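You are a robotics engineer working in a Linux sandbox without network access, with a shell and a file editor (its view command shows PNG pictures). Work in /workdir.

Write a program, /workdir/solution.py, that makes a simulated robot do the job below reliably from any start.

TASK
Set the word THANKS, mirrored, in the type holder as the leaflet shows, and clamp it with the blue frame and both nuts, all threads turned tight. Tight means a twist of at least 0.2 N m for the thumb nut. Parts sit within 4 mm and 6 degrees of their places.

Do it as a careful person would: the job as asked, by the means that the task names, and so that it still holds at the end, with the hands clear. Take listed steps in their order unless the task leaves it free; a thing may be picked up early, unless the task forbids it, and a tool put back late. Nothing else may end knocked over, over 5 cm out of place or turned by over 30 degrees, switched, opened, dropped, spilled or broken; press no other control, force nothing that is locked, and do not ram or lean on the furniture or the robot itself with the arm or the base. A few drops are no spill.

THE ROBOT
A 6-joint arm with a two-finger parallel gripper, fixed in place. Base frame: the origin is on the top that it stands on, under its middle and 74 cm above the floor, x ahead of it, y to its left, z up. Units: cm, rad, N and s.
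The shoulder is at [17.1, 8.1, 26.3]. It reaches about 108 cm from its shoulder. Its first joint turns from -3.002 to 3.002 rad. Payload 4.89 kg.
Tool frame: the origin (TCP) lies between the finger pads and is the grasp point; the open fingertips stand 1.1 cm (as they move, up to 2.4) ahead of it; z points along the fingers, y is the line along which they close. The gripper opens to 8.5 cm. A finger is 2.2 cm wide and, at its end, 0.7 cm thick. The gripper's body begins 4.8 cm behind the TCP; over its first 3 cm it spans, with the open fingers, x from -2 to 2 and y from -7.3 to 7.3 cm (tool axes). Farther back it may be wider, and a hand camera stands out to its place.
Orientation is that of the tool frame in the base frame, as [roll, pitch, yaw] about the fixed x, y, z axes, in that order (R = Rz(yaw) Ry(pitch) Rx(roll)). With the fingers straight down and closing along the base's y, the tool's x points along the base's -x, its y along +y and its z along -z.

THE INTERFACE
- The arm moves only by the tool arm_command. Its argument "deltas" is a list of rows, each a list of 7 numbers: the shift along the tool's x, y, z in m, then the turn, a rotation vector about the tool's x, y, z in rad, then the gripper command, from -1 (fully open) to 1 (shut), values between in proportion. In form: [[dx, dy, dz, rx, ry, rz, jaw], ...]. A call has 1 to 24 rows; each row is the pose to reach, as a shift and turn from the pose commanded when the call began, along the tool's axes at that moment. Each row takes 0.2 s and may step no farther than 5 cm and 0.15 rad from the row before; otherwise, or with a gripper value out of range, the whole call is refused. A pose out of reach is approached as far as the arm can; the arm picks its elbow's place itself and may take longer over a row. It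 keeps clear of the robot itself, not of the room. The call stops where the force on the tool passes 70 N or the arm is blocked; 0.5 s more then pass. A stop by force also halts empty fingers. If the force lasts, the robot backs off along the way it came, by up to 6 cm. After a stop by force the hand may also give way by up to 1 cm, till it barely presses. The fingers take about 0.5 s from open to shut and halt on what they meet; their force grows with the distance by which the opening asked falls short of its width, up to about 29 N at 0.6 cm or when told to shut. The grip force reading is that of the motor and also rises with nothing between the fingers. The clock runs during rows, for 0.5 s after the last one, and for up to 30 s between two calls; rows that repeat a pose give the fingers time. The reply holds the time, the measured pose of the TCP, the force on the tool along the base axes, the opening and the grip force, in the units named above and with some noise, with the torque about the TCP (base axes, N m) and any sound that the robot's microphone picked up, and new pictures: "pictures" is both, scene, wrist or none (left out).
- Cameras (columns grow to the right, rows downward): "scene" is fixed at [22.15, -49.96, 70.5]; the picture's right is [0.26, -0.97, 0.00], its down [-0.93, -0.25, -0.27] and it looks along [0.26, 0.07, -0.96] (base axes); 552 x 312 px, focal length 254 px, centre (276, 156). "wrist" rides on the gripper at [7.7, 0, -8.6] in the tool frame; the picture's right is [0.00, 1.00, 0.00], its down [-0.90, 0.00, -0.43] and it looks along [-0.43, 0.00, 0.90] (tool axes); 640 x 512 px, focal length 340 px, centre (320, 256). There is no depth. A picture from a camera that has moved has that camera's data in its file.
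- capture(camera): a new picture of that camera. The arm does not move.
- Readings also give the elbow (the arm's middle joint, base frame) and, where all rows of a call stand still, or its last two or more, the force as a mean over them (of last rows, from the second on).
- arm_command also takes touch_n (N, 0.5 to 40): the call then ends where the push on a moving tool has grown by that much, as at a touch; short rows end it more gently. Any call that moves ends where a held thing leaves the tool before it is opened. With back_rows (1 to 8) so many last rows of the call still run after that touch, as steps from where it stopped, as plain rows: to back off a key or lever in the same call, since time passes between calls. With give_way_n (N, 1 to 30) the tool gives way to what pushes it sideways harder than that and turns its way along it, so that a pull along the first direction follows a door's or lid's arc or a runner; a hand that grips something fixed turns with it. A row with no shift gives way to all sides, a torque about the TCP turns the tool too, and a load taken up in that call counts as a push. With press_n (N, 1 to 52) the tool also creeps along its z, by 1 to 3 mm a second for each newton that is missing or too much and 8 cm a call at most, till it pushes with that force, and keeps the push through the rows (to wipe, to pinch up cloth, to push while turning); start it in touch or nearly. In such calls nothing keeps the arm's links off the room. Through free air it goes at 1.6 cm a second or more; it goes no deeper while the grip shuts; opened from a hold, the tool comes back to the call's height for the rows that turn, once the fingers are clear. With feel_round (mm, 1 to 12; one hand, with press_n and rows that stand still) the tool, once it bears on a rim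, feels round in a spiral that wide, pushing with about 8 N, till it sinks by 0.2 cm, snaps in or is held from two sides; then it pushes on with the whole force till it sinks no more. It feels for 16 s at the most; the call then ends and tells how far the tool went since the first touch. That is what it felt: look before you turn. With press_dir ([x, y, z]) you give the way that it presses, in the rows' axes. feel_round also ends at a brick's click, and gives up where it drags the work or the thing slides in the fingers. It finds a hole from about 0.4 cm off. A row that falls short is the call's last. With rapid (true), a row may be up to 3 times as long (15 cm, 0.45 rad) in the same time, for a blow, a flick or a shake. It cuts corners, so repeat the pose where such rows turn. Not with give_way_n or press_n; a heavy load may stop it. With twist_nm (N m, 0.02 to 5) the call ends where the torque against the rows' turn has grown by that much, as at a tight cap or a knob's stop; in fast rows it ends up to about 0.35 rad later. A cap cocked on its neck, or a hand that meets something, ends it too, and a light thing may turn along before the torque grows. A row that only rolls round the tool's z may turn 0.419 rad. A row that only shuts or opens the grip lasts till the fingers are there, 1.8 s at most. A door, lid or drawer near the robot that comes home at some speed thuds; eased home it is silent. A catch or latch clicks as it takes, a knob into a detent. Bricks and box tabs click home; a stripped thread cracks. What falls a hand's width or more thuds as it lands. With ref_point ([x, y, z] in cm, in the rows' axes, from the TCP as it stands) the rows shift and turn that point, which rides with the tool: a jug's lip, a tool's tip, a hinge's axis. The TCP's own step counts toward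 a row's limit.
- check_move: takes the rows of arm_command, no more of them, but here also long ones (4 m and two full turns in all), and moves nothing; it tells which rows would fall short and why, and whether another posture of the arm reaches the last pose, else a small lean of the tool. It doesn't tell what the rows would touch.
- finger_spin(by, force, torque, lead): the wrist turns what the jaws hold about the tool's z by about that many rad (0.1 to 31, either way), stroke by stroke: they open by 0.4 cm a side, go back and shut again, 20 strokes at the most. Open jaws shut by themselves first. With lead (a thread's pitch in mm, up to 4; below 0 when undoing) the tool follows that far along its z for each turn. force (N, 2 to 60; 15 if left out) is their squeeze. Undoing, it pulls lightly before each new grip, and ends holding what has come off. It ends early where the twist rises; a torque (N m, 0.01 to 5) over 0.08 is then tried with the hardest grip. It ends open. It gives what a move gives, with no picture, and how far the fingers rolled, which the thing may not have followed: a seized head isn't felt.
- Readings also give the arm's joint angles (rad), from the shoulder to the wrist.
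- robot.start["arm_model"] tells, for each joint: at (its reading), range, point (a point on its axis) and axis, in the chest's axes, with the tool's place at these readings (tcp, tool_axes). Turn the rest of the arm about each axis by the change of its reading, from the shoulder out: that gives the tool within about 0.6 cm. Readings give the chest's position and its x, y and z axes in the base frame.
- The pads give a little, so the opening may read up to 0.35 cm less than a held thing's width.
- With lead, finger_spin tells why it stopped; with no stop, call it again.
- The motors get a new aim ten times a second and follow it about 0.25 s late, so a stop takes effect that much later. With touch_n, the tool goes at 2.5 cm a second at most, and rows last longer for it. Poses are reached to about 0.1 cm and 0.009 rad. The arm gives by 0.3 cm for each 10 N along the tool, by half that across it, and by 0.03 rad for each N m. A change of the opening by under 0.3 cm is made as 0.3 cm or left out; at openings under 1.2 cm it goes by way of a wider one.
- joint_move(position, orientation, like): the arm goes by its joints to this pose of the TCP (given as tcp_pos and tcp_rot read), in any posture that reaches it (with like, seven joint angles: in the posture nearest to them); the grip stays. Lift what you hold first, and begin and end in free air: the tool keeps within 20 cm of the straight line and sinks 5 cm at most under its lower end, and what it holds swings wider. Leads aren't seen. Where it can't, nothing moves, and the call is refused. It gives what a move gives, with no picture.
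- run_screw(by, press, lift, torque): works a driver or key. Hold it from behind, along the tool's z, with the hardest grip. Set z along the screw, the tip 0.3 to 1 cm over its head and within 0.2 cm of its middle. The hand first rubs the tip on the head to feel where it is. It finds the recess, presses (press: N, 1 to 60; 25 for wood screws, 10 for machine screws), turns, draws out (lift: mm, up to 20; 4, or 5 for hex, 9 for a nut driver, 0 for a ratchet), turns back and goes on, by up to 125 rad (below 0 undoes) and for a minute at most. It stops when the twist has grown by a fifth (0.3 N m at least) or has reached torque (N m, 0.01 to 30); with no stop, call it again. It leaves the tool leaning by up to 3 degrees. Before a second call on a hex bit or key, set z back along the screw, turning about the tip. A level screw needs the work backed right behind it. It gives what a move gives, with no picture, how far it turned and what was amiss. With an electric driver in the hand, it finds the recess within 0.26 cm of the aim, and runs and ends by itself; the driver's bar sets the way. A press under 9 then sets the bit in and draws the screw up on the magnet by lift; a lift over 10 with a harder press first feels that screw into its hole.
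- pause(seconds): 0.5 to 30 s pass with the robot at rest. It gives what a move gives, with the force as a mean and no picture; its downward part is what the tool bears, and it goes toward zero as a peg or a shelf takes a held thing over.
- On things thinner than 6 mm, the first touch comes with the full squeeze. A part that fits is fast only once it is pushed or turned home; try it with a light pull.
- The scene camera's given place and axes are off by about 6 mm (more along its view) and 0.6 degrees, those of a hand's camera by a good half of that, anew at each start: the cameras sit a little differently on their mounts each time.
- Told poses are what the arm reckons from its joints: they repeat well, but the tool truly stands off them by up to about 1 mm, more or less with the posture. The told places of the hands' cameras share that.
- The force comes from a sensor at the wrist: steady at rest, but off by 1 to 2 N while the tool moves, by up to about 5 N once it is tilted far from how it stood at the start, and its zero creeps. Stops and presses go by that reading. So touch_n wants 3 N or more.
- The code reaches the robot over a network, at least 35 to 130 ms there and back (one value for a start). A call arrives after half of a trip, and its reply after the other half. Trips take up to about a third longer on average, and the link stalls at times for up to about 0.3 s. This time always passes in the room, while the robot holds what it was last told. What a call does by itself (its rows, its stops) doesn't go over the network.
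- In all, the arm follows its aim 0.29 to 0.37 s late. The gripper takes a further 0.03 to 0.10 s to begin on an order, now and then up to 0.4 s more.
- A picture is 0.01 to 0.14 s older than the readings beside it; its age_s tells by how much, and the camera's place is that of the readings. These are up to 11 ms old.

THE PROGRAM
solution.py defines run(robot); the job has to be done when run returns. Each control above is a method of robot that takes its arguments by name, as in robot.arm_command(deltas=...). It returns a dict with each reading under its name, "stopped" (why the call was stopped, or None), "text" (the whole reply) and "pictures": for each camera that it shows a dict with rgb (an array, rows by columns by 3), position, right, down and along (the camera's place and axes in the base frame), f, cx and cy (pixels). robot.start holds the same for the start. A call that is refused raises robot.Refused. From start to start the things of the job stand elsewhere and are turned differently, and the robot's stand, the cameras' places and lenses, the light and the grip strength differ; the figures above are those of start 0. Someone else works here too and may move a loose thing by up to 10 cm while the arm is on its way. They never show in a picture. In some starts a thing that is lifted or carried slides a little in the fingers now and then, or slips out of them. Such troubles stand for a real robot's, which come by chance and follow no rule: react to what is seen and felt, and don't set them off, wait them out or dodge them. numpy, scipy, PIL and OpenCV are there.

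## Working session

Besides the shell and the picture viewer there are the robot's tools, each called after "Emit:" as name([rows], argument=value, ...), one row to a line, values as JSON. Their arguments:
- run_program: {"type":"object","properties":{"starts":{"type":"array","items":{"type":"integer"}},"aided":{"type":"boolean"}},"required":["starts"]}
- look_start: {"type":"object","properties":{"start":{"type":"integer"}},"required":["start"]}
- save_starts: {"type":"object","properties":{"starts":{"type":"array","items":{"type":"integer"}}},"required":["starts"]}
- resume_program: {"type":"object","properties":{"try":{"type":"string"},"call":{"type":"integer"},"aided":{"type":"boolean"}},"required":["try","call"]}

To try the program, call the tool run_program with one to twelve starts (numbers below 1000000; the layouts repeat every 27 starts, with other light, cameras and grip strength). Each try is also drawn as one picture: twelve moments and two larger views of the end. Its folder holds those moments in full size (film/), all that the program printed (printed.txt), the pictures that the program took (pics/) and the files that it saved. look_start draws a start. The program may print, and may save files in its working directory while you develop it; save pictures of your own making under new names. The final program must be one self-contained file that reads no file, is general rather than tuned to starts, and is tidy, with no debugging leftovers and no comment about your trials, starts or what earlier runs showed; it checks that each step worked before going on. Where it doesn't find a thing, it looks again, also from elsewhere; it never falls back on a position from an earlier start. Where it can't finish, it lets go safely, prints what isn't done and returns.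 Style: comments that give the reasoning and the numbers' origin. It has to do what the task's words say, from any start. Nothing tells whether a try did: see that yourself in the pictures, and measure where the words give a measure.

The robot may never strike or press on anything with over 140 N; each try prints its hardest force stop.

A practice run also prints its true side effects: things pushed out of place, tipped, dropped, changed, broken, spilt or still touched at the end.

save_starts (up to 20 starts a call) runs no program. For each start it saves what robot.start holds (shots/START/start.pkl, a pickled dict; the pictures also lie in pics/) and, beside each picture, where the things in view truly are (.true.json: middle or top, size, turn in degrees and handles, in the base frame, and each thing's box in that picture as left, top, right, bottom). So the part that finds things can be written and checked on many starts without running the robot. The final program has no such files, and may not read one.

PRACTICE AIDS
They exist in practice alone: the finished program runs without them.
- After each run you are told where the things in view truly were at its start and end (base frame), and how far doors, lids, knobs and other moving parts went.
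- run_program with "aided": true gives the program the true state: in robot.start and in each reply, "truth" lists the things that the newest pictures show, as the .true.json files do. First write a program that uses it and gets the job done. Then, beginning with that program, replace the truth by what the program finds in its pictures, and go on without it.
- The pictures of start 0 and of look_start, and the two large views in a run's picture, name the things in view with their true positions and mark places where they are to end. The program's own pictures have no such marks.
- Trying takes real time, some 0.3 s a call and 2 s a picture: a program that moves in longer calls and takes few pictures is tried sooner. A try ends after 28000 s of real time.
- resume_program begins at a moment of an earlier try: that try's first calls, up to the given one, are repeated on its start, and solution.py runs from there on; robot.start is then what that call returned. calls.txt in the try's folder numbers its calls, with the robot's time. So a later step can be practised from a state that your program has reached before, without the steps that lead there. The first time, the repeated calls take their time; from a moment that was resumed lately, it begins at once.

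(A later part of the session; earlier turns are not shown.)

```bash
cd /workdir && cat src/a_geometry.py src/b_arm.py src/c_parts.py
```

```text
"""Set THANKS, mirrored, in the type holder and clamp it with the frame and both nuts.

The leaflet's order: S and K, N and A, H and T, the spacer, the frame, the nuts.
Seen with the handle pointing away, S stands at the left end of the pocket, the
spacer at the right end, and the letters' heads point to the handle.

All things are found with the hand camera.  The fits leave about 0.5 mm of play,
so each part is lined up in a picture that shows it in the fingers together with
the holder.  Lengths are in cm, angles in rad, forces in N.
"""
import collections
import contextlib
import copy
import functools
import itertools

import cv2
import numpy as np
from scipy.ndimage import gaussian_filter1d
from scipy.spatial.transform import Rotation

UP = np.array([0.0, 0.0, 1.0])
deg = np.radians


class Trouble(Exception):
    """A step cannot be done."""


class Mishap(Trouble):
    """A step went wrong in a way that a new try may mend."""


# ---------------------------------------------------------------- geometry

def turn(x=0.0, y=0.0, z=0.0):
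    """The matrix of a rotation vector."""
    return cv2.Rodrigues(np.array([x, y, z], float))[0]


def turn_of(R):
    return Rotation.from_matrix(R).as_rotvec()


def norm(v):
    return float(np.linalg.norm(v))


def heading(v):
    return float(np.arctan2(v[1], v[0]))


def ring(count, start=0.0):
    """So many angles, evenly round the circle."""
    return start + np.arange(count) * 2 * np.pi / count


class Pose:
    """A rigid placement; `pose @ x` carries another pose, or points, along."""

    def __init__(self, p=(0, 0, 0), R=np.eye(3)):
        self.p, self.R = np.array(p, float), np.array(R, float)

    def __matmul__(self, other):
        if isinstance(other, Pose):
            return Pose(self @ other.p, self.R @ other.R)
        return np.asarray(other, float) @ self.R.T + self.p

    def inv(self):
        return Pose(-self.R.T @ self.p, self.R.T)

    def nudged(self, step):
        """Shifted and turned by six numbers along the pose's own axes."""
        return self @ Pose(step[:3], turn(*step[3:]))

    def step_to(self, other):
        rel = self.inv() @ other
        return np.r_[rel.p, turn_of(rel.R)]

    def shifted(self, shift):
        return Pose(self.p + shift, self.R)

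    def at_height(self, z):
        return Pose([self.p[0], self.p[1], z], self.R)

    def levelled(self):
        return flat(*self.p, self.yaw)

    @property
    def yaw(self):
        return heading(self.R[:, 0])

    @property
    def tilt(self):
        return float(np.arccos(np.clip(self.R[2, 2], -1, 1)))


def flat(x, y, z=0.0, yaw=0.0):
    return Pose([x, y, z], turn(z=yaw))


def fingers_down(yaw):
    """Tool axes with the fingers straight down and the camera towards yaw."""
    return turn(z=yaw) @ np.diag([1.0, -1.0, -1.0])


def box(x, y, z):
    """A box as its lowest and highest corner; a single number stands for plus and minus."""
    return np.array([(-s, s) if np.isscalar(s) else sorted(s) for s in (x, y, z)], float).T


def corners(solid):
    return np.array(list(itertools.product(*solid.T)))


def placed(pose, solids):
    return [(pose, solid) for solid in solids]


def grown(solids, margin):
    return [(pose, solid + [[-margin], [margin]]) for pose, solid in solids]


def distance_to(points, solid):
    """Signed distance of points from a box."""
    d = np.maximum(solid[0] - points, points - solid[1])
    return np.linalg.norm(np.maximum(d, 0), axis=-1) + np.minimum(d.max(-1), 0)


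def gap_between(points, solids):
    return min((distance_to(pose.inv() @ points, solid).min() for pose, solid in solids), default=np.inf)


# ---------------------------------------------------------------- the arm

# Link lengths as robot.start["arm_model"] gives them: the first axis at the
# shoulder's height, upper arm, forearm, and the wrist's three offsets.
SHOULDER = np.array([6.0, 0.0, 26.3])
UPPER_ARM, FOREARM, WRIST_SIDE, WRIST_OUT, WRIST_TO_TCP = 42.5, 39.2, 13.4, 10.0, 24.2
ELBOW_RANGE = (0.22, 2.80)   # a little inside the joint's 0.03 to 2.86
ROLL_LIMIT = 3.02            # the last joint ends at 3.05
# The robot's stand and the foot of the mast on it, measured in pictures.
PEDESTAL, MAST = box((-20, 15.3), (-22, 14.5), (0, 10)), np.array([-8.0, -16.7])
# How near the robot lets itself come to its stand and to the axes of its mast, its first
# joint and its upper arm, as check_move tells.
STAND_MARGIN, MAST_RADIUS, COLUMN_RADIUS, HAND_TO_ARM, WRIST_TO_ARM = 2.0, 3.5, 11.5, 9.5, 8.0
WIDE = 8.5


def fingertip(opening):
    """How far the fingertips stand ahead of the TCP: they swing on a 5.7 cm link,
    from 1.1 cm when open to 2.4 cm when shut."""
    return 2.42 - 5.7 + np.sqrt(5.7 ** 2 - (opening / 2 - 0.63) ** 2)


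def arm_axes(base, pitch):
    """Outward and sideways in the arm's plane, and the way of the wrist's middle link."""
    out = np.array([np.cos(base), np.sin(base), 0.0])
    return out, np.array([-out[1], out[0], 0.0]), out * np.cos(pitch) - UP * np.sin(pitch)


class Posture:
    """The elbow-up posture of a tool pose.  `wrist` is the tool's pitch in the arm's
    plane, its lean out of that plane and the last joint's angle."""

    def __init__(self, tool):
        x, z = tool.R[:, 0], tool.R[:, 2]
        self.centre = tool.p - WRIST_TO_TCP * z
        v = self.centre - SHOULDER
        base = heading(v) - np.arcsin(WRIST_SIDE / max(norm(v[:2]), WRIST_SIDE))
        pitch = np.arctan2(-z @ arm_axes(base, 0)[0], -z[2])
        out, self.side, self.link = arm_axes(base, pitch)
        roll = np.arctan2(np.cross(x, self.link) @ z, -self.link @ x)
        self.wrist = np.array([pitch, -np.arcsin(np.clip(z @ self.side, -1, 1)), roll])
        v = v - WRIST_OUT * self.link
        cos = ((v @ out) ** 2 + v[2] ** 2 - UPPER_ARM ** 2 - FOREARM ** 2) / (2 * UPPER_ARM * FOREARM)
        self.bend = np.arccos(np.clip(cos, -1, 1))
        rise = np.arctan2(v @ out, v[2]) - np.arctan2(
            FOREARM * np.sin(self.bend), UPPER_ARM + FOREARM * np.cos(self.bend))
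        self.elbow = SHOULDER + UPPER_ARM * (out * np.sin(rise) + UP * np.cos(rise))
        self.reachable = (ELBOW_RANGE[0] < self.bend < ELBOW_RANGE[1] and abs(roll) < ROLL_LIMIT
                          and abs(self.wrist[1]) < 1.1 and rise > -1.3)


def tool_from_wrist(p, wrist):
    """The inverse of Posture.wrist: the tool's pose at p."""
    pitch, lean, roll = wrist
    v = p - SHOULDER
    base = heading(v) - np.arcsin(np.clip((WRIST_SIDE - WRIST_TO_TCP * np.sin(lean)) / norm(v[:2]), -1, 1))
    _, side, link = arm_axes(base, pitch)
    z = np.cross(side, link) * np.cos(lean) - side * np.sin(lean)
    x = turn(*(z * roll)) @ -link
    return Pose(p, np.column_stack([x, np.cross(z, x), z]))


@functools.lru_cache(None)
def hand_balls(opening):
    """The hand as balls (x, y, z, radius) in the tool frame; sizes from the robot's
    description and from pictures.  The fingers are exact, the rest has some margin."""
    o, tip = opening / 2, fingertip(opening)
    balls = [(x, s * (o + dy), tip - dz, 0.0) for s in (1, -1) for x in np.linspace(-1.1, 1.1, 5)
             for dy, dz in ((0, 0), (0.7, 0), (0, 0.7), (0.7, 0.7), (0, 1.3), (1.2, 1.3), (1.2, 2.2), (1.2, 3.1))]
    for s in (1, -1):
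        balls += [(0, s * (o + 0.8), tip - 5.2, 1.9), (0, s * (4.4 + 0.2 * o), -6.5, 2.3), (0, s * 2, -7, 2.3)]
    balls += [(0, 0, -11.5, 4.2), (0, 0, -15.5, 4.6), (8.3, 0, -10.2, 3.0), (5, 0, -12, 2.5)]
    return np.array(balls)


class Room:
    """What the robot has to keep clear of: a floor, its stand, mast and column, its upper arm
    and the given solids (pairs of pose and box)."""

    def __init__(self, solids, floor=0.0):
        poses, boxes = zip(*grown([(Pose(), PEDESTAL)], STAND_MARGIN), *solids)
        self.places, self.axes = np.array([[pose.p] for pose in poses]), np.array([pose.R for pose in poses])
        self.boxes, self.floor = np.array(boxes).transpose(1, 0, 2)[:, :, None], floor

    def clearance(self, tool, opening, load=np.zeros((0, 3))):
        """The least gap at this pose, far below zero if it is out of reach.  `load` is
        points of a held part, in the tool frame."""
        posture = Posture(tool)
        if not posture.reachable:
            return -99.0
        hand = hand_balls(round(opening, 1))
        middle = posture.centre - WRIST_OUT * posture.link
        first = middle - WRIST_SIDE * posture.side
        wrist = [posture.centre + d * tool.R[:, 2] for d in (4, 0, -3)]
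        wrist += [middle + d * posture.link for d in (5, 0, -2)]
        forearm = [first + d * posture.side for d in (9, 4.5, -2)]
        forearm += [first + t * (posture.elbow - first) for t in np.linspace(0, 1, 9)]
        points = np.vstack([tool @ load, tool @ hand[:, :3], wrist, forearm])
        # The links have a radius of 4 cm; the rest is margin.
        radii = np.r_[np.zeros(len(load)), hand[:, 3], [5.2] * len(wrist), [5.5] * len(forearm)]
        gaps = np.min([distance_to((points - self.places) @ self.axes, self.boxes).min(0), points[:, 2] - self.floor,
                       np.linalg.norm(points[:, :2] - MAST, axis=1) - MAST_RADIUS,
                       distance_to(points - SHOULDER, box(0, 0, (-26, -7))) - COLUMN_RADIUS], axis=0) - radii
        # The upper arm swings in the same plane as the hand.
        upper = SHOULDER + WRIST_SIDE * posture.side + np.outer(np.linspace(0, 0.6, 5), posture.elbow - SHOULDER)
        apart = (np.linalg.norm(points[:, None] - upper, axis=2).min(1) - radii)[:-len(forearm)]
        return min(gaps.min(), apart[:-len(wrist)].min() - HAND_TO_ARM, apart[-len(wrist):].min() - WRIST_TO_ARM)


def sweep(start, end, step, turn_step=0.13):
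    """Poses along the straight line from start to end, one for each row.  The wrist's
    angles change evenly, so the last joint never passes through its stop."""
    w0, w1 = Posture(start).wrist, Posture(end).wrist
    count = max(1, int(np.ceil(norm(end.p - start.p) / step)), int(norm(turn_of(start.R.T @ end.R)) / turn_step))
    while True:
        poses = [tool_from_wrist(start.p + t * (end.p - start.p), w0 + t * (w1 - w0))
                 for t in np.linspace(0, 1, count + 1)]
        worst = max(norm(turn_of(a.R.T @ b.R)) for a, b in zip(poses, poses[1:]))
        if worst <= turn_step or count > 200:
            return poses[1:]
        count = max(count + 1, int(count * worst / turn_step))


def route(start, end, clearance):
    """Poses to go by in straight lines, ending with `end`.  Detours are grown from both
    ends: first lifts, then places drawn by lot.  Empty if there is no way."""
    ends = [(pose, max(0.7 - clearance(pose), 0)) for pose in (start, end)]

    def free(pose):
        # 0.5 has to be left; near an end that has less, that much less.
        excuses = [lack * (1 - np.linalg.norm(near.step_to(pose) * [1, 1, 1, 6, 6, 6]) / 14) for near, lack in ends]
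        return clearance(pose) + np.clip(max(excuses), 0, 6) > 0.5

    def clear(a, b):
        poses = sweep(a, b, 1.5, 0.08)
        return all(free(pose) for pose in poses[::4] + poses[2::4] + poses[1::2])

    def detours():
        for lift in (4, 9, 16, 26):
            for pose in (start, end):
                yield pose.shifted(UP * lift)
        lot = np.random.default_rng(0)
        wrists = np.array([Posture(pose).wrist for pose in (start, end)])
        for count in range(500):
            t, stray = lot.choice([0, 0.5, 1]), min(0.3 + count / 100, 1.3)
            p = start.p + t * (end.p - start.p) + stray * lot.uniform([-20, -20, -3], [20, 20, 22])
            wrist = wrists[0] + lot.choice([t, lot.random()]) * (wrists[1] - wrists[0])
            yield tool_from_wrist(p, wrist * [lot.random(), lot.random(), 1] + stray * lot.normal(0, [0.2, 0.1, 0.5]))

    if clear(start, end):
        return [end]
    trees = [[start]], [[end]]
    for via in detours():
        if free(via):
            out, back = links = [next((path for path in tree[:12] if clear(path[-1], via)), None) for tree in trees]
            if out and back:
                return out[1:] + [via] + back[::-1]
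            for tree, path in zip(trees, links):
                if path:
                    tree.append(path + [via])
    return []


class Arm:
    """Moves given as poses in the base frame, each from the last reading."""

    def __init__(self, robot):
        self.robot, self.reply, self.jaw = robot, robot.start, -1.0
        self.stalls = []   # places beyond which the arm would not go

    @property
    def tool(self):
        return Pose(self.reply["tcp_pos"], Rotation.from_euler("xyz", self.reply["tcp_rot"]).as_matrix())

    @property
    def opening(self):
        return self.reply["opening"]

    def send(self, poses, **options):
        """One call; tells why it was stopped, if it was."""
        tool = self.tool
        rows = [[*map(float, tool.step_to(pose) * [0.01, 0.01, 0.01, 1, 1, 1]), self.jaw] for pose in poses]
        self.reply = self.robot.arm_command(deltas=rows, **options)
        if any(key.startswith("out of reach") for key in self.reply):
            self.stalls.append(self.tool.p)
            raise Mishap("the arm could not reach a pose")
        return self.reply["stopped"]

    def follow(self, poses, **options):
        """Any number of rows.  Each call starts from where the last one really ended."""
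        for first in range(0, len(poses), 22):
            lead_in = sweep(self.tool, poses[first], 4.6, 0.135)
            if len(lead_in) > 3:
                raise Mishap("the arm strayed from its way")
            stopped = self.send(lead_in + poses[first + 1:first + 22], **options)
            if stopped:
                return stopped
        return None

    def line(self, target, step=3.0, **options):
        return self.follow(sweep(self.tool, target, step), **options)

    def settle(self, target):
        """A move ends up to 1 mm and 0.009 rad off; take that out by the readings."""
        for _ in range(4):
            miss = self.tool.step_to(target)
            if norm(miss[:3]) < 0.022 and norm(miss[3:]) < 0.002:
                return
            self.follow(sweep(self.tool, target, 1.0) + [target])

    def wait(self, rows=3, **options):
        return self.send([self.tool] * rows, **options)

    def set_opening(self, opening):
        jaw = float(np.clip(1 - 2 * opening / WIDE, -1, 1))
        if jaw != self.jaw:
            self.jaw = jaw
            self.wait()

    def spin(self, angle, twist, pitch):
        """Run a nut along its thread; the fingers are left open."""
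        self.reply = self.robot.finger_spin(by=angle, torque=twist, lead=pitch)
        self.jaw = 1 - 2 * self.opening / WIDE


# ---------------------------------------------------------------- the parts
# All sizes were measured by fitting these outlines to close pictures from many sides.

def outline(points, z, spacing, margin=0.0):
    """Samples (place, direction) along a closed polygon at height z."""
    points = np.array(points, float)
    rows = []
    for a, b in zip(points, np.roll(points, -1, axis=0)):
        length = norm(b - a)
        count = int(round((length - 2 * margin) / spacing))
        for t in (np.arange(count) + 0.5) / max(count, 1):
            rows.append([*(a + (b - a) * (margin + t * (length - 2 * margin)) / length), z, *((b - a) / length), 0])
    return np.array(rows)


def rectangle(hx, hy):
    return [(hx, hy), (-hx, hy), (-hx, -hy), (hx, -hy)]


def circle(x, radius, z, count):
    return np.array([[x + radius * np.cos(a), radius * np.sin(a), z, -np.sin(a), np.cos(a), 0] for a in ring(count)])


def uprights(hx, hy, heights):
    return np.array([[x, y, z, 0, 0, 1] for x, y in rectangle(hx, hy) for z in heights])


def rounded(radius):
    """Half sizes of three crossed rectangles that nearly fill a circle."""
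    return radius * np.array([(0.97, 0.39), (0.74, 0.74), (0.39, 0.97)])


def walls(outer_x, outer_y, inner_x, inner_y, z):
    """A plate with a rectangular opening, as four boxes."""
    return ([box(outer_x, (s * inner_y, s * outer_y), z) for s in (1, -1)]
            + [box((s * inner_x, s * outer_x), outer_y, z) for s in (1, -1)])


class Shape:
    """A part's edges and the boxes that it fills.  `bold` edges are plain in any light
    and lead the fit; `bright` edges are bold ones with the brighter side to their left;
    `rods` are pairs of samples along an axis and a radius, and their outlines are bold too.
    The parts that are handled also have a colour, a height, the width by which they are
    set, and the turns about their z that leave them looking the same."""

    def __init__(self, name, solids, bold=(), fine=(), bright=(), rods=(),
                 colour=None, top=0.0, width=0.0, turns=(0.0,)):
        self.name, self.colour, self.top, self.width, self.turns = name, colour, top, width, turns
        groups = [(g, kind, 0.0) for kind, gs in enumerate((fine, bold, bright)) for g in gs]
        groups += [(axis, 1, side * radius) for axis, radius in rods for side in (1, -1)]
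        self.edges = np.vstack([g for g, _, _ in groups])
        self.kind, self.aside = np.vstack([[(kind, aside)] * len(g) for g, kind, aside in groups]).T
        self.solids = self.hides = solids

    @property
    def points(self):
        """Points all over the part and in its midst."""
        return np.vstack([*map(corners, self.solids), np.mean(self.solids, axis=1), self.edges[:, :3]])


POCKET_X, POCKET_Y, POCKET_FLOOR, PLATE_TOP = 6.53, 1.55, 0.8, 1.4
STUD_X, STUD_TOP = 10.45, 3.2
STUDS = [("S", -STUD_X), ("spacer", STUD_X)]
HOLDER_RIM = outline(rectangle(12.47, 2.93), 0.76, 0.4, 0.25)
STUD_TIPS = [circle(s * STUD_X, 0.195, 3.13, 10) for s in (1, -1)]
HANDLE = np.array([[0, y, 1.05, 0, 1, 0] for y in np.linspace(7.7, 12.7, 16)]), 1.03
FERRULE = box(0.95, (5.6, 6.6), (0.1, 2.0))   # of brass, like the letters
HANDLE_SOLIDS = [box(x, (5.6, 13.5), (1.05 - z, 1.05 + z)) for x, z in rounded(1.1)]
HOLDER = Shape(
    "holder",   # the handle, its stem and lug, the base, the plate, the studs
    HANDLE_SOLIDS + [box(0.38, (3.8, 5.6), (0, 1.4)), box(1.0, (2.9, 4.4), (0, 0.9)), box(12.4, 2.9, (0, 0.75))]
    + walls(12.07, 2.11, POCKET_X, POCKET_Y, (0, PLATE_TOP))
    + [box((s * STUD_X - 0.3, s * STUD_X + 0.3), 0.3, (0, 3.1)) for s in (1, -1)],
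    bold=[HOLDER_RIM], rods=[HANDLE],
    fine=[outline(rectangle(12.07, 2.11), PLATE_TOP, 0.5, 0.25)] + STUD_TIPS
    + [outline(rectangle(POCKET_X, POCKET_Y), z, 0.35, 0.2) for z in (PLATE_TOP, POCKET_FLOOR)])
HOLDER.hides = HOLDER.solids[len(HANDLE_SOLIDS):]

FRAME_LAID, FRAME_SEAT = 1.2, 1.45   # its underside on its wooden rest and on the holder
FRAME = Shape(
    "frame", walls(11.8, 2.0, 6.57, 1.16, (0, 0.43)), colour="blue", top=0.5, width=4.0, turns=ring(2),
    bold=[outline(rectangle(11.87, 2.02), 0.44, 0.4, 0.25), outline(rectangle(6.57, 1.16), 0.44, 0.35, 0.2)],
    fine=[outline(rectangle(11.8, 2.0), 0, 0.5, 0.25), outline(rectangle(6.57, 1.16), 0, 0.5, 0.2)]
    + [circle(s * STUD_X, 0.336, 0.44, 14) for s in (1, -1)])

REST_SOLIDS = [box(8.4, 1.1, (0, 1.15))] + [box((s * 7.0, s * 8.4), 3.5, (0, 1.15)) for s in (1, -1)]

NUT_RADIUS, NUT_HIGH, BOSS_HIGH = 1.29, 1.3, 0.3   # a knurled disc with a boss under it
NUT_START, NUT_SEAT = 2.53, 1.95   # its underside where the thread begins, and on the frame
NUT = Shape(
    "nut", [box(x, y, (BOSS_HIGH, NUT_HIGH)) for x, y in rounded(NUT_RADIUS)] + [box(0.6, 0.6, (0, BOSS_HIGH))],
    colour="steel", top=NUT_HIGH, width=2 * NUT_RADIUS, turns=ring(24),
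    bold=[circle(0, NUT_RADIUS, NUT_HIGH, 40), circle(0, 0.32, NUT_HIGH, 20), circle(0, 0.32, 0, 20)])
# The disc's lower edge is dim on a nut that stands upright, but shows one that has tumbled.
WHOLE_NUT = Shape("nut", NUT.solids, bold=[NUT.edges], fine=[circle(0, NUT_RADIUS, BOSS_HIGH, 40)], top=NUT_HIGH)

BOARD_FLOOR = 0.8   # the wooden board; the rims on two of its sides are 1.2 high
BOARD = Shape(
    "board", [box(10.5, 9.5, (0, BOARD_FLOOR))] + [box((s * 9.8, s * 10.5), 9.5, (0, 1.2)) for s in (1, -1)],
    bold=[outline(rectangle(10.5, 9.5), 0.9, 0.8, 0.5)])

# The leaflet stands on its front edge, along x, and leans back towards +y on two props.
LEAFLET_SHEET = Pose([0, 0, 0.5], turn(x=-deg(30)))
LEAFLET = Shape("leaflet", [], bright=[outline([(21, 29.8), (-21, 29.8), (-21, 0), (21, 0)], 0, 1.0, 0.5)])
LEAFLET.edges = np.hstack([(LEAFLET_SHEET @ Pose(R=turn(x=np.pi / 2))) @ part for part in np.hsplit(LEAFLET.edges, 2)])
LEAFLET_SOLIDS = [(LEAFLET_SHEET, box(21, (0, 0.6), (0, 30))), (Pose(), box(21, (0, 19.3), (0, 0.5))),
                  (Pose(), box(15, (6, 19.3), (0, 9))), (Pose(), box(15, (11, 19.3), (0, 18)))]

# The faces of the type, mirrored as they are cast, in tenths of a mm; the head is
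# towards +y.  Outlines run anticlockwise, the A's hole clockwise.
HALF_S = [(-57, 50), (-34, 33), (-25, 44), (-14, 49), (0, 51), (12, 50), (22, 46), (30, 37), (30, 30), (22, 22),
          (13, 18), (-24, 12), (-42, 2), (-56, -13), (-62, -33), (-56, -54), (-40, -71), (-22, -79), (0, -82),
          (24, -78), (45, -67)]
FACES = {
    "S": [HALF_S + [(-x, -y) for x, y in HALF_S]],
    "K": [[(-79, 82), (-3, 12), (-79, -77), (-79, -82), (-42, -82), (21, -9), (48, -33), (48, -82), (79, -82),
           (79, 82), (48, 82), (48, 10), (-35, 82)]],
    "N": [[(94, 82), (53, 82), (-63, -45), (-63, 82), (-94, 82), (-94, -82), (-53, -82), (63, 45), (63, -82),
           (94, -82)]],
    "A": [[(-20, 82), (-85, -82), (-52, -82), (-37, -47), (37, -47), (52, -82), (85, -82), (20, 82)],
          [(0, 50), (25, -16), (-25, -16)]],
    "H": [[(90, 82), (58, 82), (58, 15), (-58, 15), (-58, 82), (-90, 82), (-90, -82), (-58, -82), (-58, -15),
           (58, -15), (58, -82), (90, -82)]],
    "T": [[(74, 82), (-74, 82), (-74, 51), (-16, 51), (-16, -82), (16, -82), (16, 51), (74, 51)]],
    "E": [[(59, 82), (-59, 82), (-59, 51), (27, 51), (27, 15), (-44, 15), (-44, -16), (27, -16), (27, -51),
           (-59, -51), (-59, -82), (59, -82)]],
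    "L": [[(54, 82), (22, 82), (22, -51), (-54, -51), (-54, -82), (54, -82)]],
}
FOOT_Y, FOOT_HIGH, BODY_Y, FACE_Z = 1.5, 0.6, 1.1, 2.5


class Sort(Shape):
    """A piece of type: a foot that fills the pocket's width, a narrower body that the
    frame's window goes over, and, but for the spacer, a raised face on a dark ground."""

    def __init__(self, name, width, top):
        self.half = h = width / 2
        self.face = [np.array(line) / 100 for line in FACES.get(name, [])]
        body = [outline(rectangle(h, FOOT_Y - 0.01), z, 0.2, 0.15) for z in (0.03, FOOT_HIGH - 0.03)]
        body += [outline(rectangle(h - 0.01, BODY_Y - 0.01), top - 0.06, 0.2, 0.15),
                 uprights(h - 0.01, BODY_Y - 0.01, np.arange(0.85, top - 0.2, 0.2)),
                 uprights(h - 0.01, FOOT_Y - 0.01, (0.2, 0.4))]
        face = [outline(line, FACE_Z, 0.14) for line in self.face]
        edges = dict(fine=body, bright=face) if face else dict(bold=body)
        super().__init__(name, [box(h, FOOT_Y, (0, FOOT_HIGH)), box(h, BODY_Y, (0, top))], **edges,
                         colour="steel" if name == "spacer" else "brass", top=top, width=2 * BODY_Y,
                         turns=ring(2 if name in ("S", "N", "H") or not face else 1))
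        self.hides = [box(h - 0.02, FOOT_Y - 0.02, (0.04, FOOT_HIGH - 0.04)),
                      box(h - 0.02, BODY_Y - 0.02, (0.04, top - 0.07))]


SORTS = {name: Sort(name, width, 2.3) for name, width in
         dict(S=1.6, K=1.9, N=2.2, A=2.0, H=2.1, T=1.8, E=1.5, L=1.4).items()}
SORTS["spacer"] = Sort("spacer", 1.2, 2.1)
BLANKS = {name: Sort("letter", 2 * SORTS[name].half, 2.35) for name in FACES}   # for faces that cannot be read
ROW = ["S", "K", "N", "A", "H", "T", "spacer"]   # along the holder's x; the handle is towards +y
ROW_X = {name: -6.5 + sum(2 * SORTS[other].half for other in ROW[:i]) + SORTS[name].half for i, name in enumerate(ROW)}

# The row and the frame hide the pocket; the faces of the set letters are the plainest marks then.
ROW_FACES = [SORTS[name].edges[SORTS[name].kind == 2] + [ROW_X[name], 0, POCKET_FLOOR, 0, 0, 0] for name in ROW[:-1]]
FILLED, FRAMED = (Shape("holder", HOLDER.hides, bold=[HOLDER_RIM], rods=[HANDLE], bright=ROW_FACES, fine=STUD_TIPS + on)
                  for on in ([], [outline(rectangle(11.87, 2.02), FRAME_SEAT + 0.44, 0.4, 0.25)]))


class Piece:
    """A part at a pose; `merit` is how well its shape met the pictures there."""

    def __init__(self, shape, pose, merit=0.0):
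        self.shape, self.pose, self.merit = shape, pose, merit
        self.name = shape.name

    @property
    def centre(self):
        return self.pose @ [0, 0, self.shape.top / 2]

    @property
    def solids(self):
        return placed(self.pose, self.shape.solids)

    def carried_by(self, pose):
        return Piece(self.shape, pose @ self.pose, self.merit)
```

```bash
cd /workdir && cat src/d_camera.py src/e_finding.py
```

```text
# ---------------------------------------------------------------- the hand camera

CAMERA_TILT = np.arctan2(0.43, 0.9025)
TOLD_MOUNT = Pose([7.68, 0, -8.6], turn(y=-CAMERA_TILT) @ turn(z=np.pi / 2))


def hand_boxes(opening):
    """What the camera sees of the fingers and their links, in the tool frame."""
    o, tip = opening / 2, fingertip(opening)
    parts = [(1.1, (o, o + 0.7), (tip - 4.3, tip)), (1.1, (o + 0.3, o + 1.25), (tip - 4.3, tip - 1.2)),
             (1.6, (o, o + 2.4), (tip - 7, tip - 3.9)), (1.6, (o, o + 4), (-7.5, tip - 4.7)),
             (1.6, (o, 7.3), (-7.5, -4.5)), (2.0, (0, o), (-7.5, -5.2))]
    return [box(x, (s * y[0], s * y[1]), z) for x, y, z in parts for s in (1, -1)]


def hidden(points, eye, solids):
    """Which points have a box between them and the eye."""
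    out = np.zeros(len(points), bool)
    for pose, solid in solids:
        start, way = (points - pose.p) @ pose.R, (eye - points) @ pose.R + 1e-9
        low, high = (solid[0] + 0.004 - start) / way, (solid[1] - 0.004 - start) / way
        enter, leave = np.minimum(low, high).max(1), np.maximum(low, high).min(1)
        out |= (enter < leave) & (leave > 0) & (enter < 1)
    return out


class View:
    """A picture of the hand camera and where it was taken."""

    def __init__(self, picture, tool, opening, mount):
        self.image = picture["rgb"].astype(np.float32)
        self.f, self.centre = picture["f"], np.array([picture["cx"], picture["cy"]]) - 0.5
        self.size = np.array(self.image.shape[1::-1])
        self.tool, self.hand = tool, placed(tool, hand_boxes(opening))
        self.colours, self.parts = {}, {}
        self.remount(mount)

    def remount(self, mount):
        self.camera = self.tool @ mount
        self.blocked = self.cover(self.hand, 5)

    def in_blue(self):
        """The same view with nothing in it but the blue of the frame."""
        view = copy.copy(self)
        view.image = np.dstack([np.maximum(self.image[..., 2] - self.image[..., 1], 0)] * 3)
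        return view

    def project(self, points):
        q = (np.asarray(points) - self.camera.p) @ self.camera.R
        return self.centre + self.f * q[..., :2] / np.maximum(q[..., 2:], 0.5)

    def ground(self):
        """For each pixel: the x and y at which its ray meets the table's level."""
        slopes = (np.dstack(np.meshgrid(*map(np.arange, self.size))) - self.centre) / self.f
        rays = slopes @ self.camera.R[:, :2].T + self.camera.R[:, 2]
        return self.camera.p[:2] + rays[..., :2] * self.camera.p[2] / np.maximum(-rays[..., 2:], 1e-3)

    def in_picture(self, pixels, margin=4):
        return ((pixels > margin) & (pixels < self.size - 1 - margin)).all(-1)

    def shows(self, point, hiders=()):
        point = np.reshape(point, (1, 3))
        return bool(self.in_picture(self.project(point), 15)[0]
                    and not hidden(point, self.camera.p, self.hand + list(hiders))[0])

    def sample(self, pixels, image=None, method=cv2.INTER_LINEAR):
        pixels = pixels.astype(np.float32)
        return cv2.remap(self.image if image is None else image, pixels[..., 0], pixels[..., 1], method,
                         borderMode=cv2.BORDER_REPLICATE)

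    def cover(self, solids, grow=0):
        """The mask of the pixels that these boxes fill, grown or shrunk by so many."""
        mask = np.zeros(self.image.shape[:2], np.uint8)
        for pose, solid in solids:
            hull = cv2.convexHull(np.round(self.project(pose @ corners(solid)) * 8).astype(np.int32))
            cv2.fillConvexPoly(mask, hull, 1, shift=3)
        return (cv2.dilate if grow > 0 else cv2.erode)(mask, np.ones((2 * abs(grow) + 1,) * 2, np.uint8)) > 0


class Match:
    """A shape's edges looked up in a view, within `reach` pixels across each edge."""

    def __init__(self, view, shape, pose, reach, hiders=(), least_kind=0):
        points, ways = pose @ shape.edges[:, :3], shape.edges[:, 3:] @ pose.R.T
        aside = np.cross(ways, points - view.camera.p)
        points = points + aside * (shape.aside / (np.linalg.norm(aside, axis=1) + 1e-9))[:, None]
        pixels = view.project(points)
        keep = (shape.kind >= least_kind) & view.in_picture(pixels, reach + 3)
        keep &= ~hidden(points, view.camera.p, placed(pose, shape.hides) + view.hand + list(hiders))
        points, ways, pixels, self.kind = points[keep], ways[keep], pixels[keep], shape.kind[keep]
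        self.miss = self.weight = np.zeros(0)
        self.by_pose = self.by_camera = np.zeros((0, 6))
        if not keep.any():
            return
        along = view.project(points + 0.01 * ways) - pixels
        along /= np.linalg.norm(along, axis=1, keepdims=True) + 1e-9
        across = np.c_[along[:, 1], -along[:, 0]]   # to the left of the edge, as seen
        steps = np.arange(-reach - 2, reach + 2.01, 0.5)
        line = pixels[:, None] + steps[None, :, None] * across[:, None]
        profile = sum(view.sample(line + side * along[:, None], method=cv2.INTER_CUBIC) for side in (-1.2, 0, 1.2)) / 3
        slope = 2 * gaussian_filter1d(profile, 1.2, axis=1, order=1, mode="nearest")
        strength = np.where(self.kind[:, None] == 2, slope.sum(2) / np.sqrt(3), np.linalg.norm(slope, axis=2))
        inner = strength[:, 1:-1]
        peaks = (inner >= strength[:, :-2]) & (inner > strength[:, 2:]) & (abs(steps[1:-1]) <= reach)
        merit = inner * peaks * np.exp(-(steps[1:-1] / reach) ** 2)
        rows, best = np.arange(len(points)), merit.argmax(1) + 1
        a, b, c = (strength[rows, best + i] for i in (-1, 0, 1))
        found = merit.max(1) > 0
        self.miss = np.where(found, steps[best] + 0.25 * (a - c) / np.minimum(a - 2 * b + c, -1e-6), 0.0)
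        self.weight = found * np.clip((b - 2) / (2 + 0.08 * profile.mean((1, 2))), 0, 1)
        # How the edge moves across itself with a shift and turn of the part or the camera.
        q = (points - view.camera.p) @ view.camera.R
        g = view.f / q[:, 2:] * np.c_[across, -(across * q[:, :2]).sum(1) / q[:, 2]]
        self.by_camera = -np.c_[g, np.cross(q, g)]
        g = g @ view.camera.R.T
        self.by_pose = np.c_[g, np.cross(points - pose.p, g)]

    def agreement(self):
        """For each edge sample: 1 where a clear edge lies right on it."""
        return self.weight * np.exp(-(self.miss / 1.0) ** 2)


def robust_step(slopes, misses, weights, offset, spread, reach):
    """The least-squares step that outliers cannot pull far; `offset` is how far the
    unknowns already are from what was expected, within about `spread`."""
    step, scale = np.zeros(len(spread)), max(0.5, reach / 3)
    for i in range(4):
        # Neighbouring samples err together, so each counts as good to a pixel only.
        w = weights / (1 + ((misses - slopes @ step) / (scale * (2 if i == 0 else 1))) ** 2)
        step = np.linalg.solve(slopes.T @ (slopes * w[:, None]) + np.diag(1 / spread ** 2),
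                               slopes.T @ (w * misses) - offset / spread ** 2)
    return step


def lying(shift, turning):
    """How well a thing's pose is known when it lies on a level of known height."""
    return np.array([shift, shift, 1e-3, 1e-4, 1e-4, turning])


def fit(views, shape, start, spread, reaches, hiders=(), axes=np.eye(3)):
    """Pull a shape onto the edges in the views, the search narrowing as `reaches` says.
    `spread` is the start's uncertainty along and about `axes`.  Returns the pose and
    the share of the bold edges that were met."""
    pose, basis = start, np.kron(np.eye(2), axes)
    for reach in reaches:
        matches = [Match(view, shape, pose, reach, hiders, int(reach > 3)) for view in views]
        offset = np.r_[pose.p - start.p, turn_of(pose.R @ start.R.T)] @ basis
        step = basis @ robust_step(
            np.vstack([m.by_pose for m in matches]) @ basis, np.concatenate([m.miss for m in matches]),
            np.concatenate([m.weight for m in matches]), offset, np.asarray(spread, float), reach)
        pose = Pose(pose.p + step[:3], turn(*step[3:]) @ pose.R)
    met = np.concatenate([Match(view, shape, pose, 2, hiders, 1).agreement() for view in views])
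    return pose, float(met.mean()) if len(met) >= 12 else 0.0


def calibrate(views, things):
    """Find the camera's true place on the hand, which is some 5 mm off the told one.
    `things` are pairs of shape and rough pose, lying at known heights; only the right
    mount makes all views agree on them.  Returns the mount and the things' poses."""
    mount, poses = TOLD_MOUNT, [pose for _, pose in things]
    spread = np.r_[[0.4] * 3, [0.008] * 3, np.tile(lying(3.0, 0.3), len(things))]
    for reach in (24, 16, 12, 12, 8, 8, 6, 4, 3, 2, 2):
        slopes, misses, weights = [], [], []
        for view in views:
            view.remount(mount)
            for i, (shape, _) in enumerate(things):
                m = Match(view, shape, poses[i], reach, least_kind=int(reach > 3))
                block = np.zeros((len(m.miss), len(spread)))
                block[:, :6], block[:, 6 + 6 * i:12 + 6 * i] = m.by_camera, m.by_pose
                slopes.append(block)
                misses.append(m.miss)
                weights.append(m.weight)
        offset = np.r_[TOLD_MOUNT.step_to(mount), np.zeros(6 * len(things))]
        step = robust_step(np.vstack(slopes), np.concatenate(misses), np.concatenate(weights), offset, spread, reach)
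        mount = mount.nudged(step[:6])
        poses = [Pose(pose.p + s[:3], turn(*s[3:]) @ pose.R) for pose, s in zip(poses, step[6:].reshape(-1, 6))]
    for view in views:
        view.remount(mount)
    return mount, poses


# ---------------------------------------------------------------- finding the large things

def tint(image):
    """Logarithms of red to green, of blue to green, and of green: the first two stay the same in shade."""
    red, green, blue = np.log(cv2.GaussianBlur(image, (0, 0), 0.7) + 4).transpose(2, 0, 1)
    return np.array([red - green, blue - green, green])


def table_tint(views):
    """The green table is the reference that takes out the camera's colour cast and brightness."""
    t = np.hstack([tint(view.image)[:, ::4, ::4].reshape(3, -1) for view in views])
    return np.median(t[:, (t[0] < -0.1) & (t[1] > -0.45) & (t[1] < 0.2) & (t[2] > 3.5)], axis=1)


def colours(image, table):
    """Masks of the materials.  The limits lie midway between the tints measured on them."""
    red, blue, light = tint(image) - table[:, None, None]
    brass = (blue < -0.75) & (red - 0.4 * blue < 1.9) & (light > -1.1)
    brass = cv2.morphologyEx(brass.astype(np.uint8), cv2.MORPH_CLOSE, np.ones((3, 3), np.uint8)) > 0
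    return dict(green=(red > -0.45) & (red < 0.14) & (abs(blue) < 0.2) & (light > -0.9),
                wood=(red > 0.3) & (red < 0.75) & (blue < -0.07) & (blue > -0.62) & (light > -0.25),
                grey=(red > 0.15) & (red < 0.6) & (blue > -0.07) & (blue < 0.55) & (light > -1.5),
                blue=(blue > 0.55) & (red < 0.15) & (light > -2.2),
                brown=(red > 0.58) & (blue < 0.05) & (light < 0.2),
                dark=light < -0.85, shade=(light < -0.85) & (red < 0) & (blue < 0.4), brass=brass)


class TopView:
    """The views laid together on a level, as seen from straight above."""
    CELL = 0.4

    def __init__(self, views, hiders=(), x=(-28, 66), y=(-112, 22)):
        self.views, self.hiders = views, list(hiders)
        self.places = np.dstack(np.meshgrid(np.arange(*x, self.CELL), np.arange(*y, self.CELL)))

    def share(self, colour, z, of_parts=False):
        """For each cell: the share of the views that show this colour there, or a new part
        of it.  A view counts the more, the more steeply it looks down on the cell."""
        total = found = np.zeros(self.places.shape[:2])
        points = np.dstack([self.places, total + z])
        for view in self.views:
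            pixels, ray = view.project(points), view.camera.p - points
            seen = view.in_picture(pixels) & (ray @ view.camera.R[:, 2] < 0)
            seen &= view.sample(pixels, view.blocked.astype(np.uint8), cv2.INTER_NEAREST) == 0
            seen[seen] = ~hidden(points[seen], view.camera.p, self.hiders)
            weight = seen * (ray[..., 2] / np.linalg.norm(ray, axis=2)) ** 4
            mask = (view.parts if of_parts else view.colours)[colour] > 0
            total, found = total + weight, found + weight * view.sample(pixels, mask.astype(np.float32))
        # One glancing view is enough to tell the table, but not a small part.
        return (found / np.maximum(total, 0.4 if of_parts else 0.02)).astype(np.float32)

    def cell(self, point):
        """The row and column of the cell under a point."""
        index = np.round((point[:2] - self.places[0, 0]) / self.CELL).astype(int)[::-1]
        return tuple(np.clip(index, 0, np.subtract(self.places.shape[:2], 1)))

    def depth_in(self, mask):
        """For each cell: how far it is from the nearest cell outside the mask."""
        return cv2.distanceTransform(mask.astype(np.uint8), cv2.DIST_L2, 5) * self.CELL

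    def patch(self, reach):
        steps = np.arange(-np.ceil(reach / self.CELL), np.ceil(reach / self.CELL) + 1) * self.CELL
        return np.dstack(np.meshgrid(steps, steps))

    def covered(self, solids, margin=0.0):
        """The cells under these boxes."""
        points = np.dstack([self.places, np.zeros(self.places.shape[:2])])
        mask = np.zeros(points.shape[:2], bool)
        for pose, solid in solids:
            mask |= distance_to((pose.inv() @ points)[..., :2], solid[:, :2]) < margin
        return mask

    def search(self, zones, within, level=0.0):
        """How well a pattern is met at best, from 0 to 1, and at what pose on the level.  A
        zone is a colour, a height, and the rectangles (x range, y range) that show it."""
        boxes = [[box(x, y, 0)[:, :2] for x, y in areas] for _, _, areas in zones]
        patch = self.patch(max(np.linalg.norm(abs(b).max(0)) for group in boxes for b in group))
        layers = [self.share(colour, level + z) for colour, z, _ in zones]
        best = (0.0, Pose())
        for yaw in ring(120):
            local, score = patch @ turn(z=yaw)[:2, :2], 0
            for layer, group in zip(layers, boxes):
                kernel = np.any([distance_to(local, b) <= 0 for b in group], axis=0).astype(np.float32)
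                score = score + cv2.filter2D(layer, -1, kernel / kernel.sum(), borderType=cv2.BORDER_CONSTANT)
            cell = np.unravel_index((score * within).argmax(), score.shape)
            if score[cell] / len(zones) > best[0]:
                best = (float(score[cell]) / len(zones), flat(*self.places[cell], level, yaw))
        return best

    def table(self):
        """The table's lowest and highest x and y.  It is square to the robot, and takes in
        all large green stretches."""
        green = cv2.morphologyEx((self.share("green", 0) > 0.6).astype(np.uint8), cv2.MORPH_OPEN, np.ones((5, 5)))
        _, labels, stats, _ = cv2.connectedComponentsWithStats(green)
        large = np.flatnonzero(stats[1:, cv2.CC_STAT_AREA] * self.CELL ** 2 > 150) + 1
        places = self.places[np.isin(labels, large)]
        return np.array([places.min(0), places.max(0)])

    def inside(self, area):
        """For each cell: how far inside this rectangle it lies."""
        return -distance_to(self.places, area)

    def spots(self, colour, floor, raised):
        """Blobs of a small part's size, as (rank, point); on the `raised` cells they may lie on
        top of others.  Those with known floor all round them rank first; true parts reach 0.3 to 1."""
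        distance, heights = np.linalg.norm(self.patch(3.4), axis=2), np.array([1.4, 2.8, 4.3])
        core, rim = distance < 1.0, (distance > 2.3) & (distance < 3.4)
        scores = np.array([cv2.GaussianBlur(cv2.filter2D(
            self.share(colour, z, True), -1, core / core.sum() - rim / rim.sum()), (0, 0), 1.0) for z in heights])
        scores[-1] *= raised
        score, points = scores.max(0), np.dstack([self.places, heights[scores.argmax(0)]])
        peaks = (score == cv2.dilate(score, np.ones((9, 9), np.uint8))) & (score > 0.1)
        rank = score * (0.2 + cv2.filter2D(floor, -1, rim / rim.sum()) ** 2)
        return [(float(r), point) for r, point in zip(rank[peaks], points[peaks])]


def border(x, y, near, far):
    """The strips round a rectangle, from near to far outside it."""
    return ([(x, (s * (y + near), s * (y + far))) for s in (1, -1)]
            + [((s * (x + near), s * (x + far)), y) for s in (1, -1)])


# What the large things look like from above; the steel may be anything from black to white.
HOLDER_LOOKS = [("grey", 0.9, [(12.2, 2.7)]), ("brown", 1.3, [(0.8, (8, 13))]),
                ("green", 0.9, border(12.5, 3.0, 0.5, 1.5))]
FRAME_LOOKS = [("blue", 0.4, [((s * 6.9, s * 11.6), 1.8) for s in (1, -1)]),
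               ("blue", 0.4, border(6.5, 1.16, 0.1, 0.7))]
BOARD_LOOKS = [("wood", 0.9, border(9.2, 8.2, 0.0, 1.2)), ("green", 0.9, border(10.5, 9.5, 0.2, 1.4))]
LEAFLET_LOOKS = [("grey", 0, [(20.5, (0.3, 2.5))]), ("green", 0, [(21, (-2.0, -0.3))]),
                 ("green", 0, [((s * 21.5, s * 23.5), (-1.0, 0.6)) for s in (1, -1)])]
```

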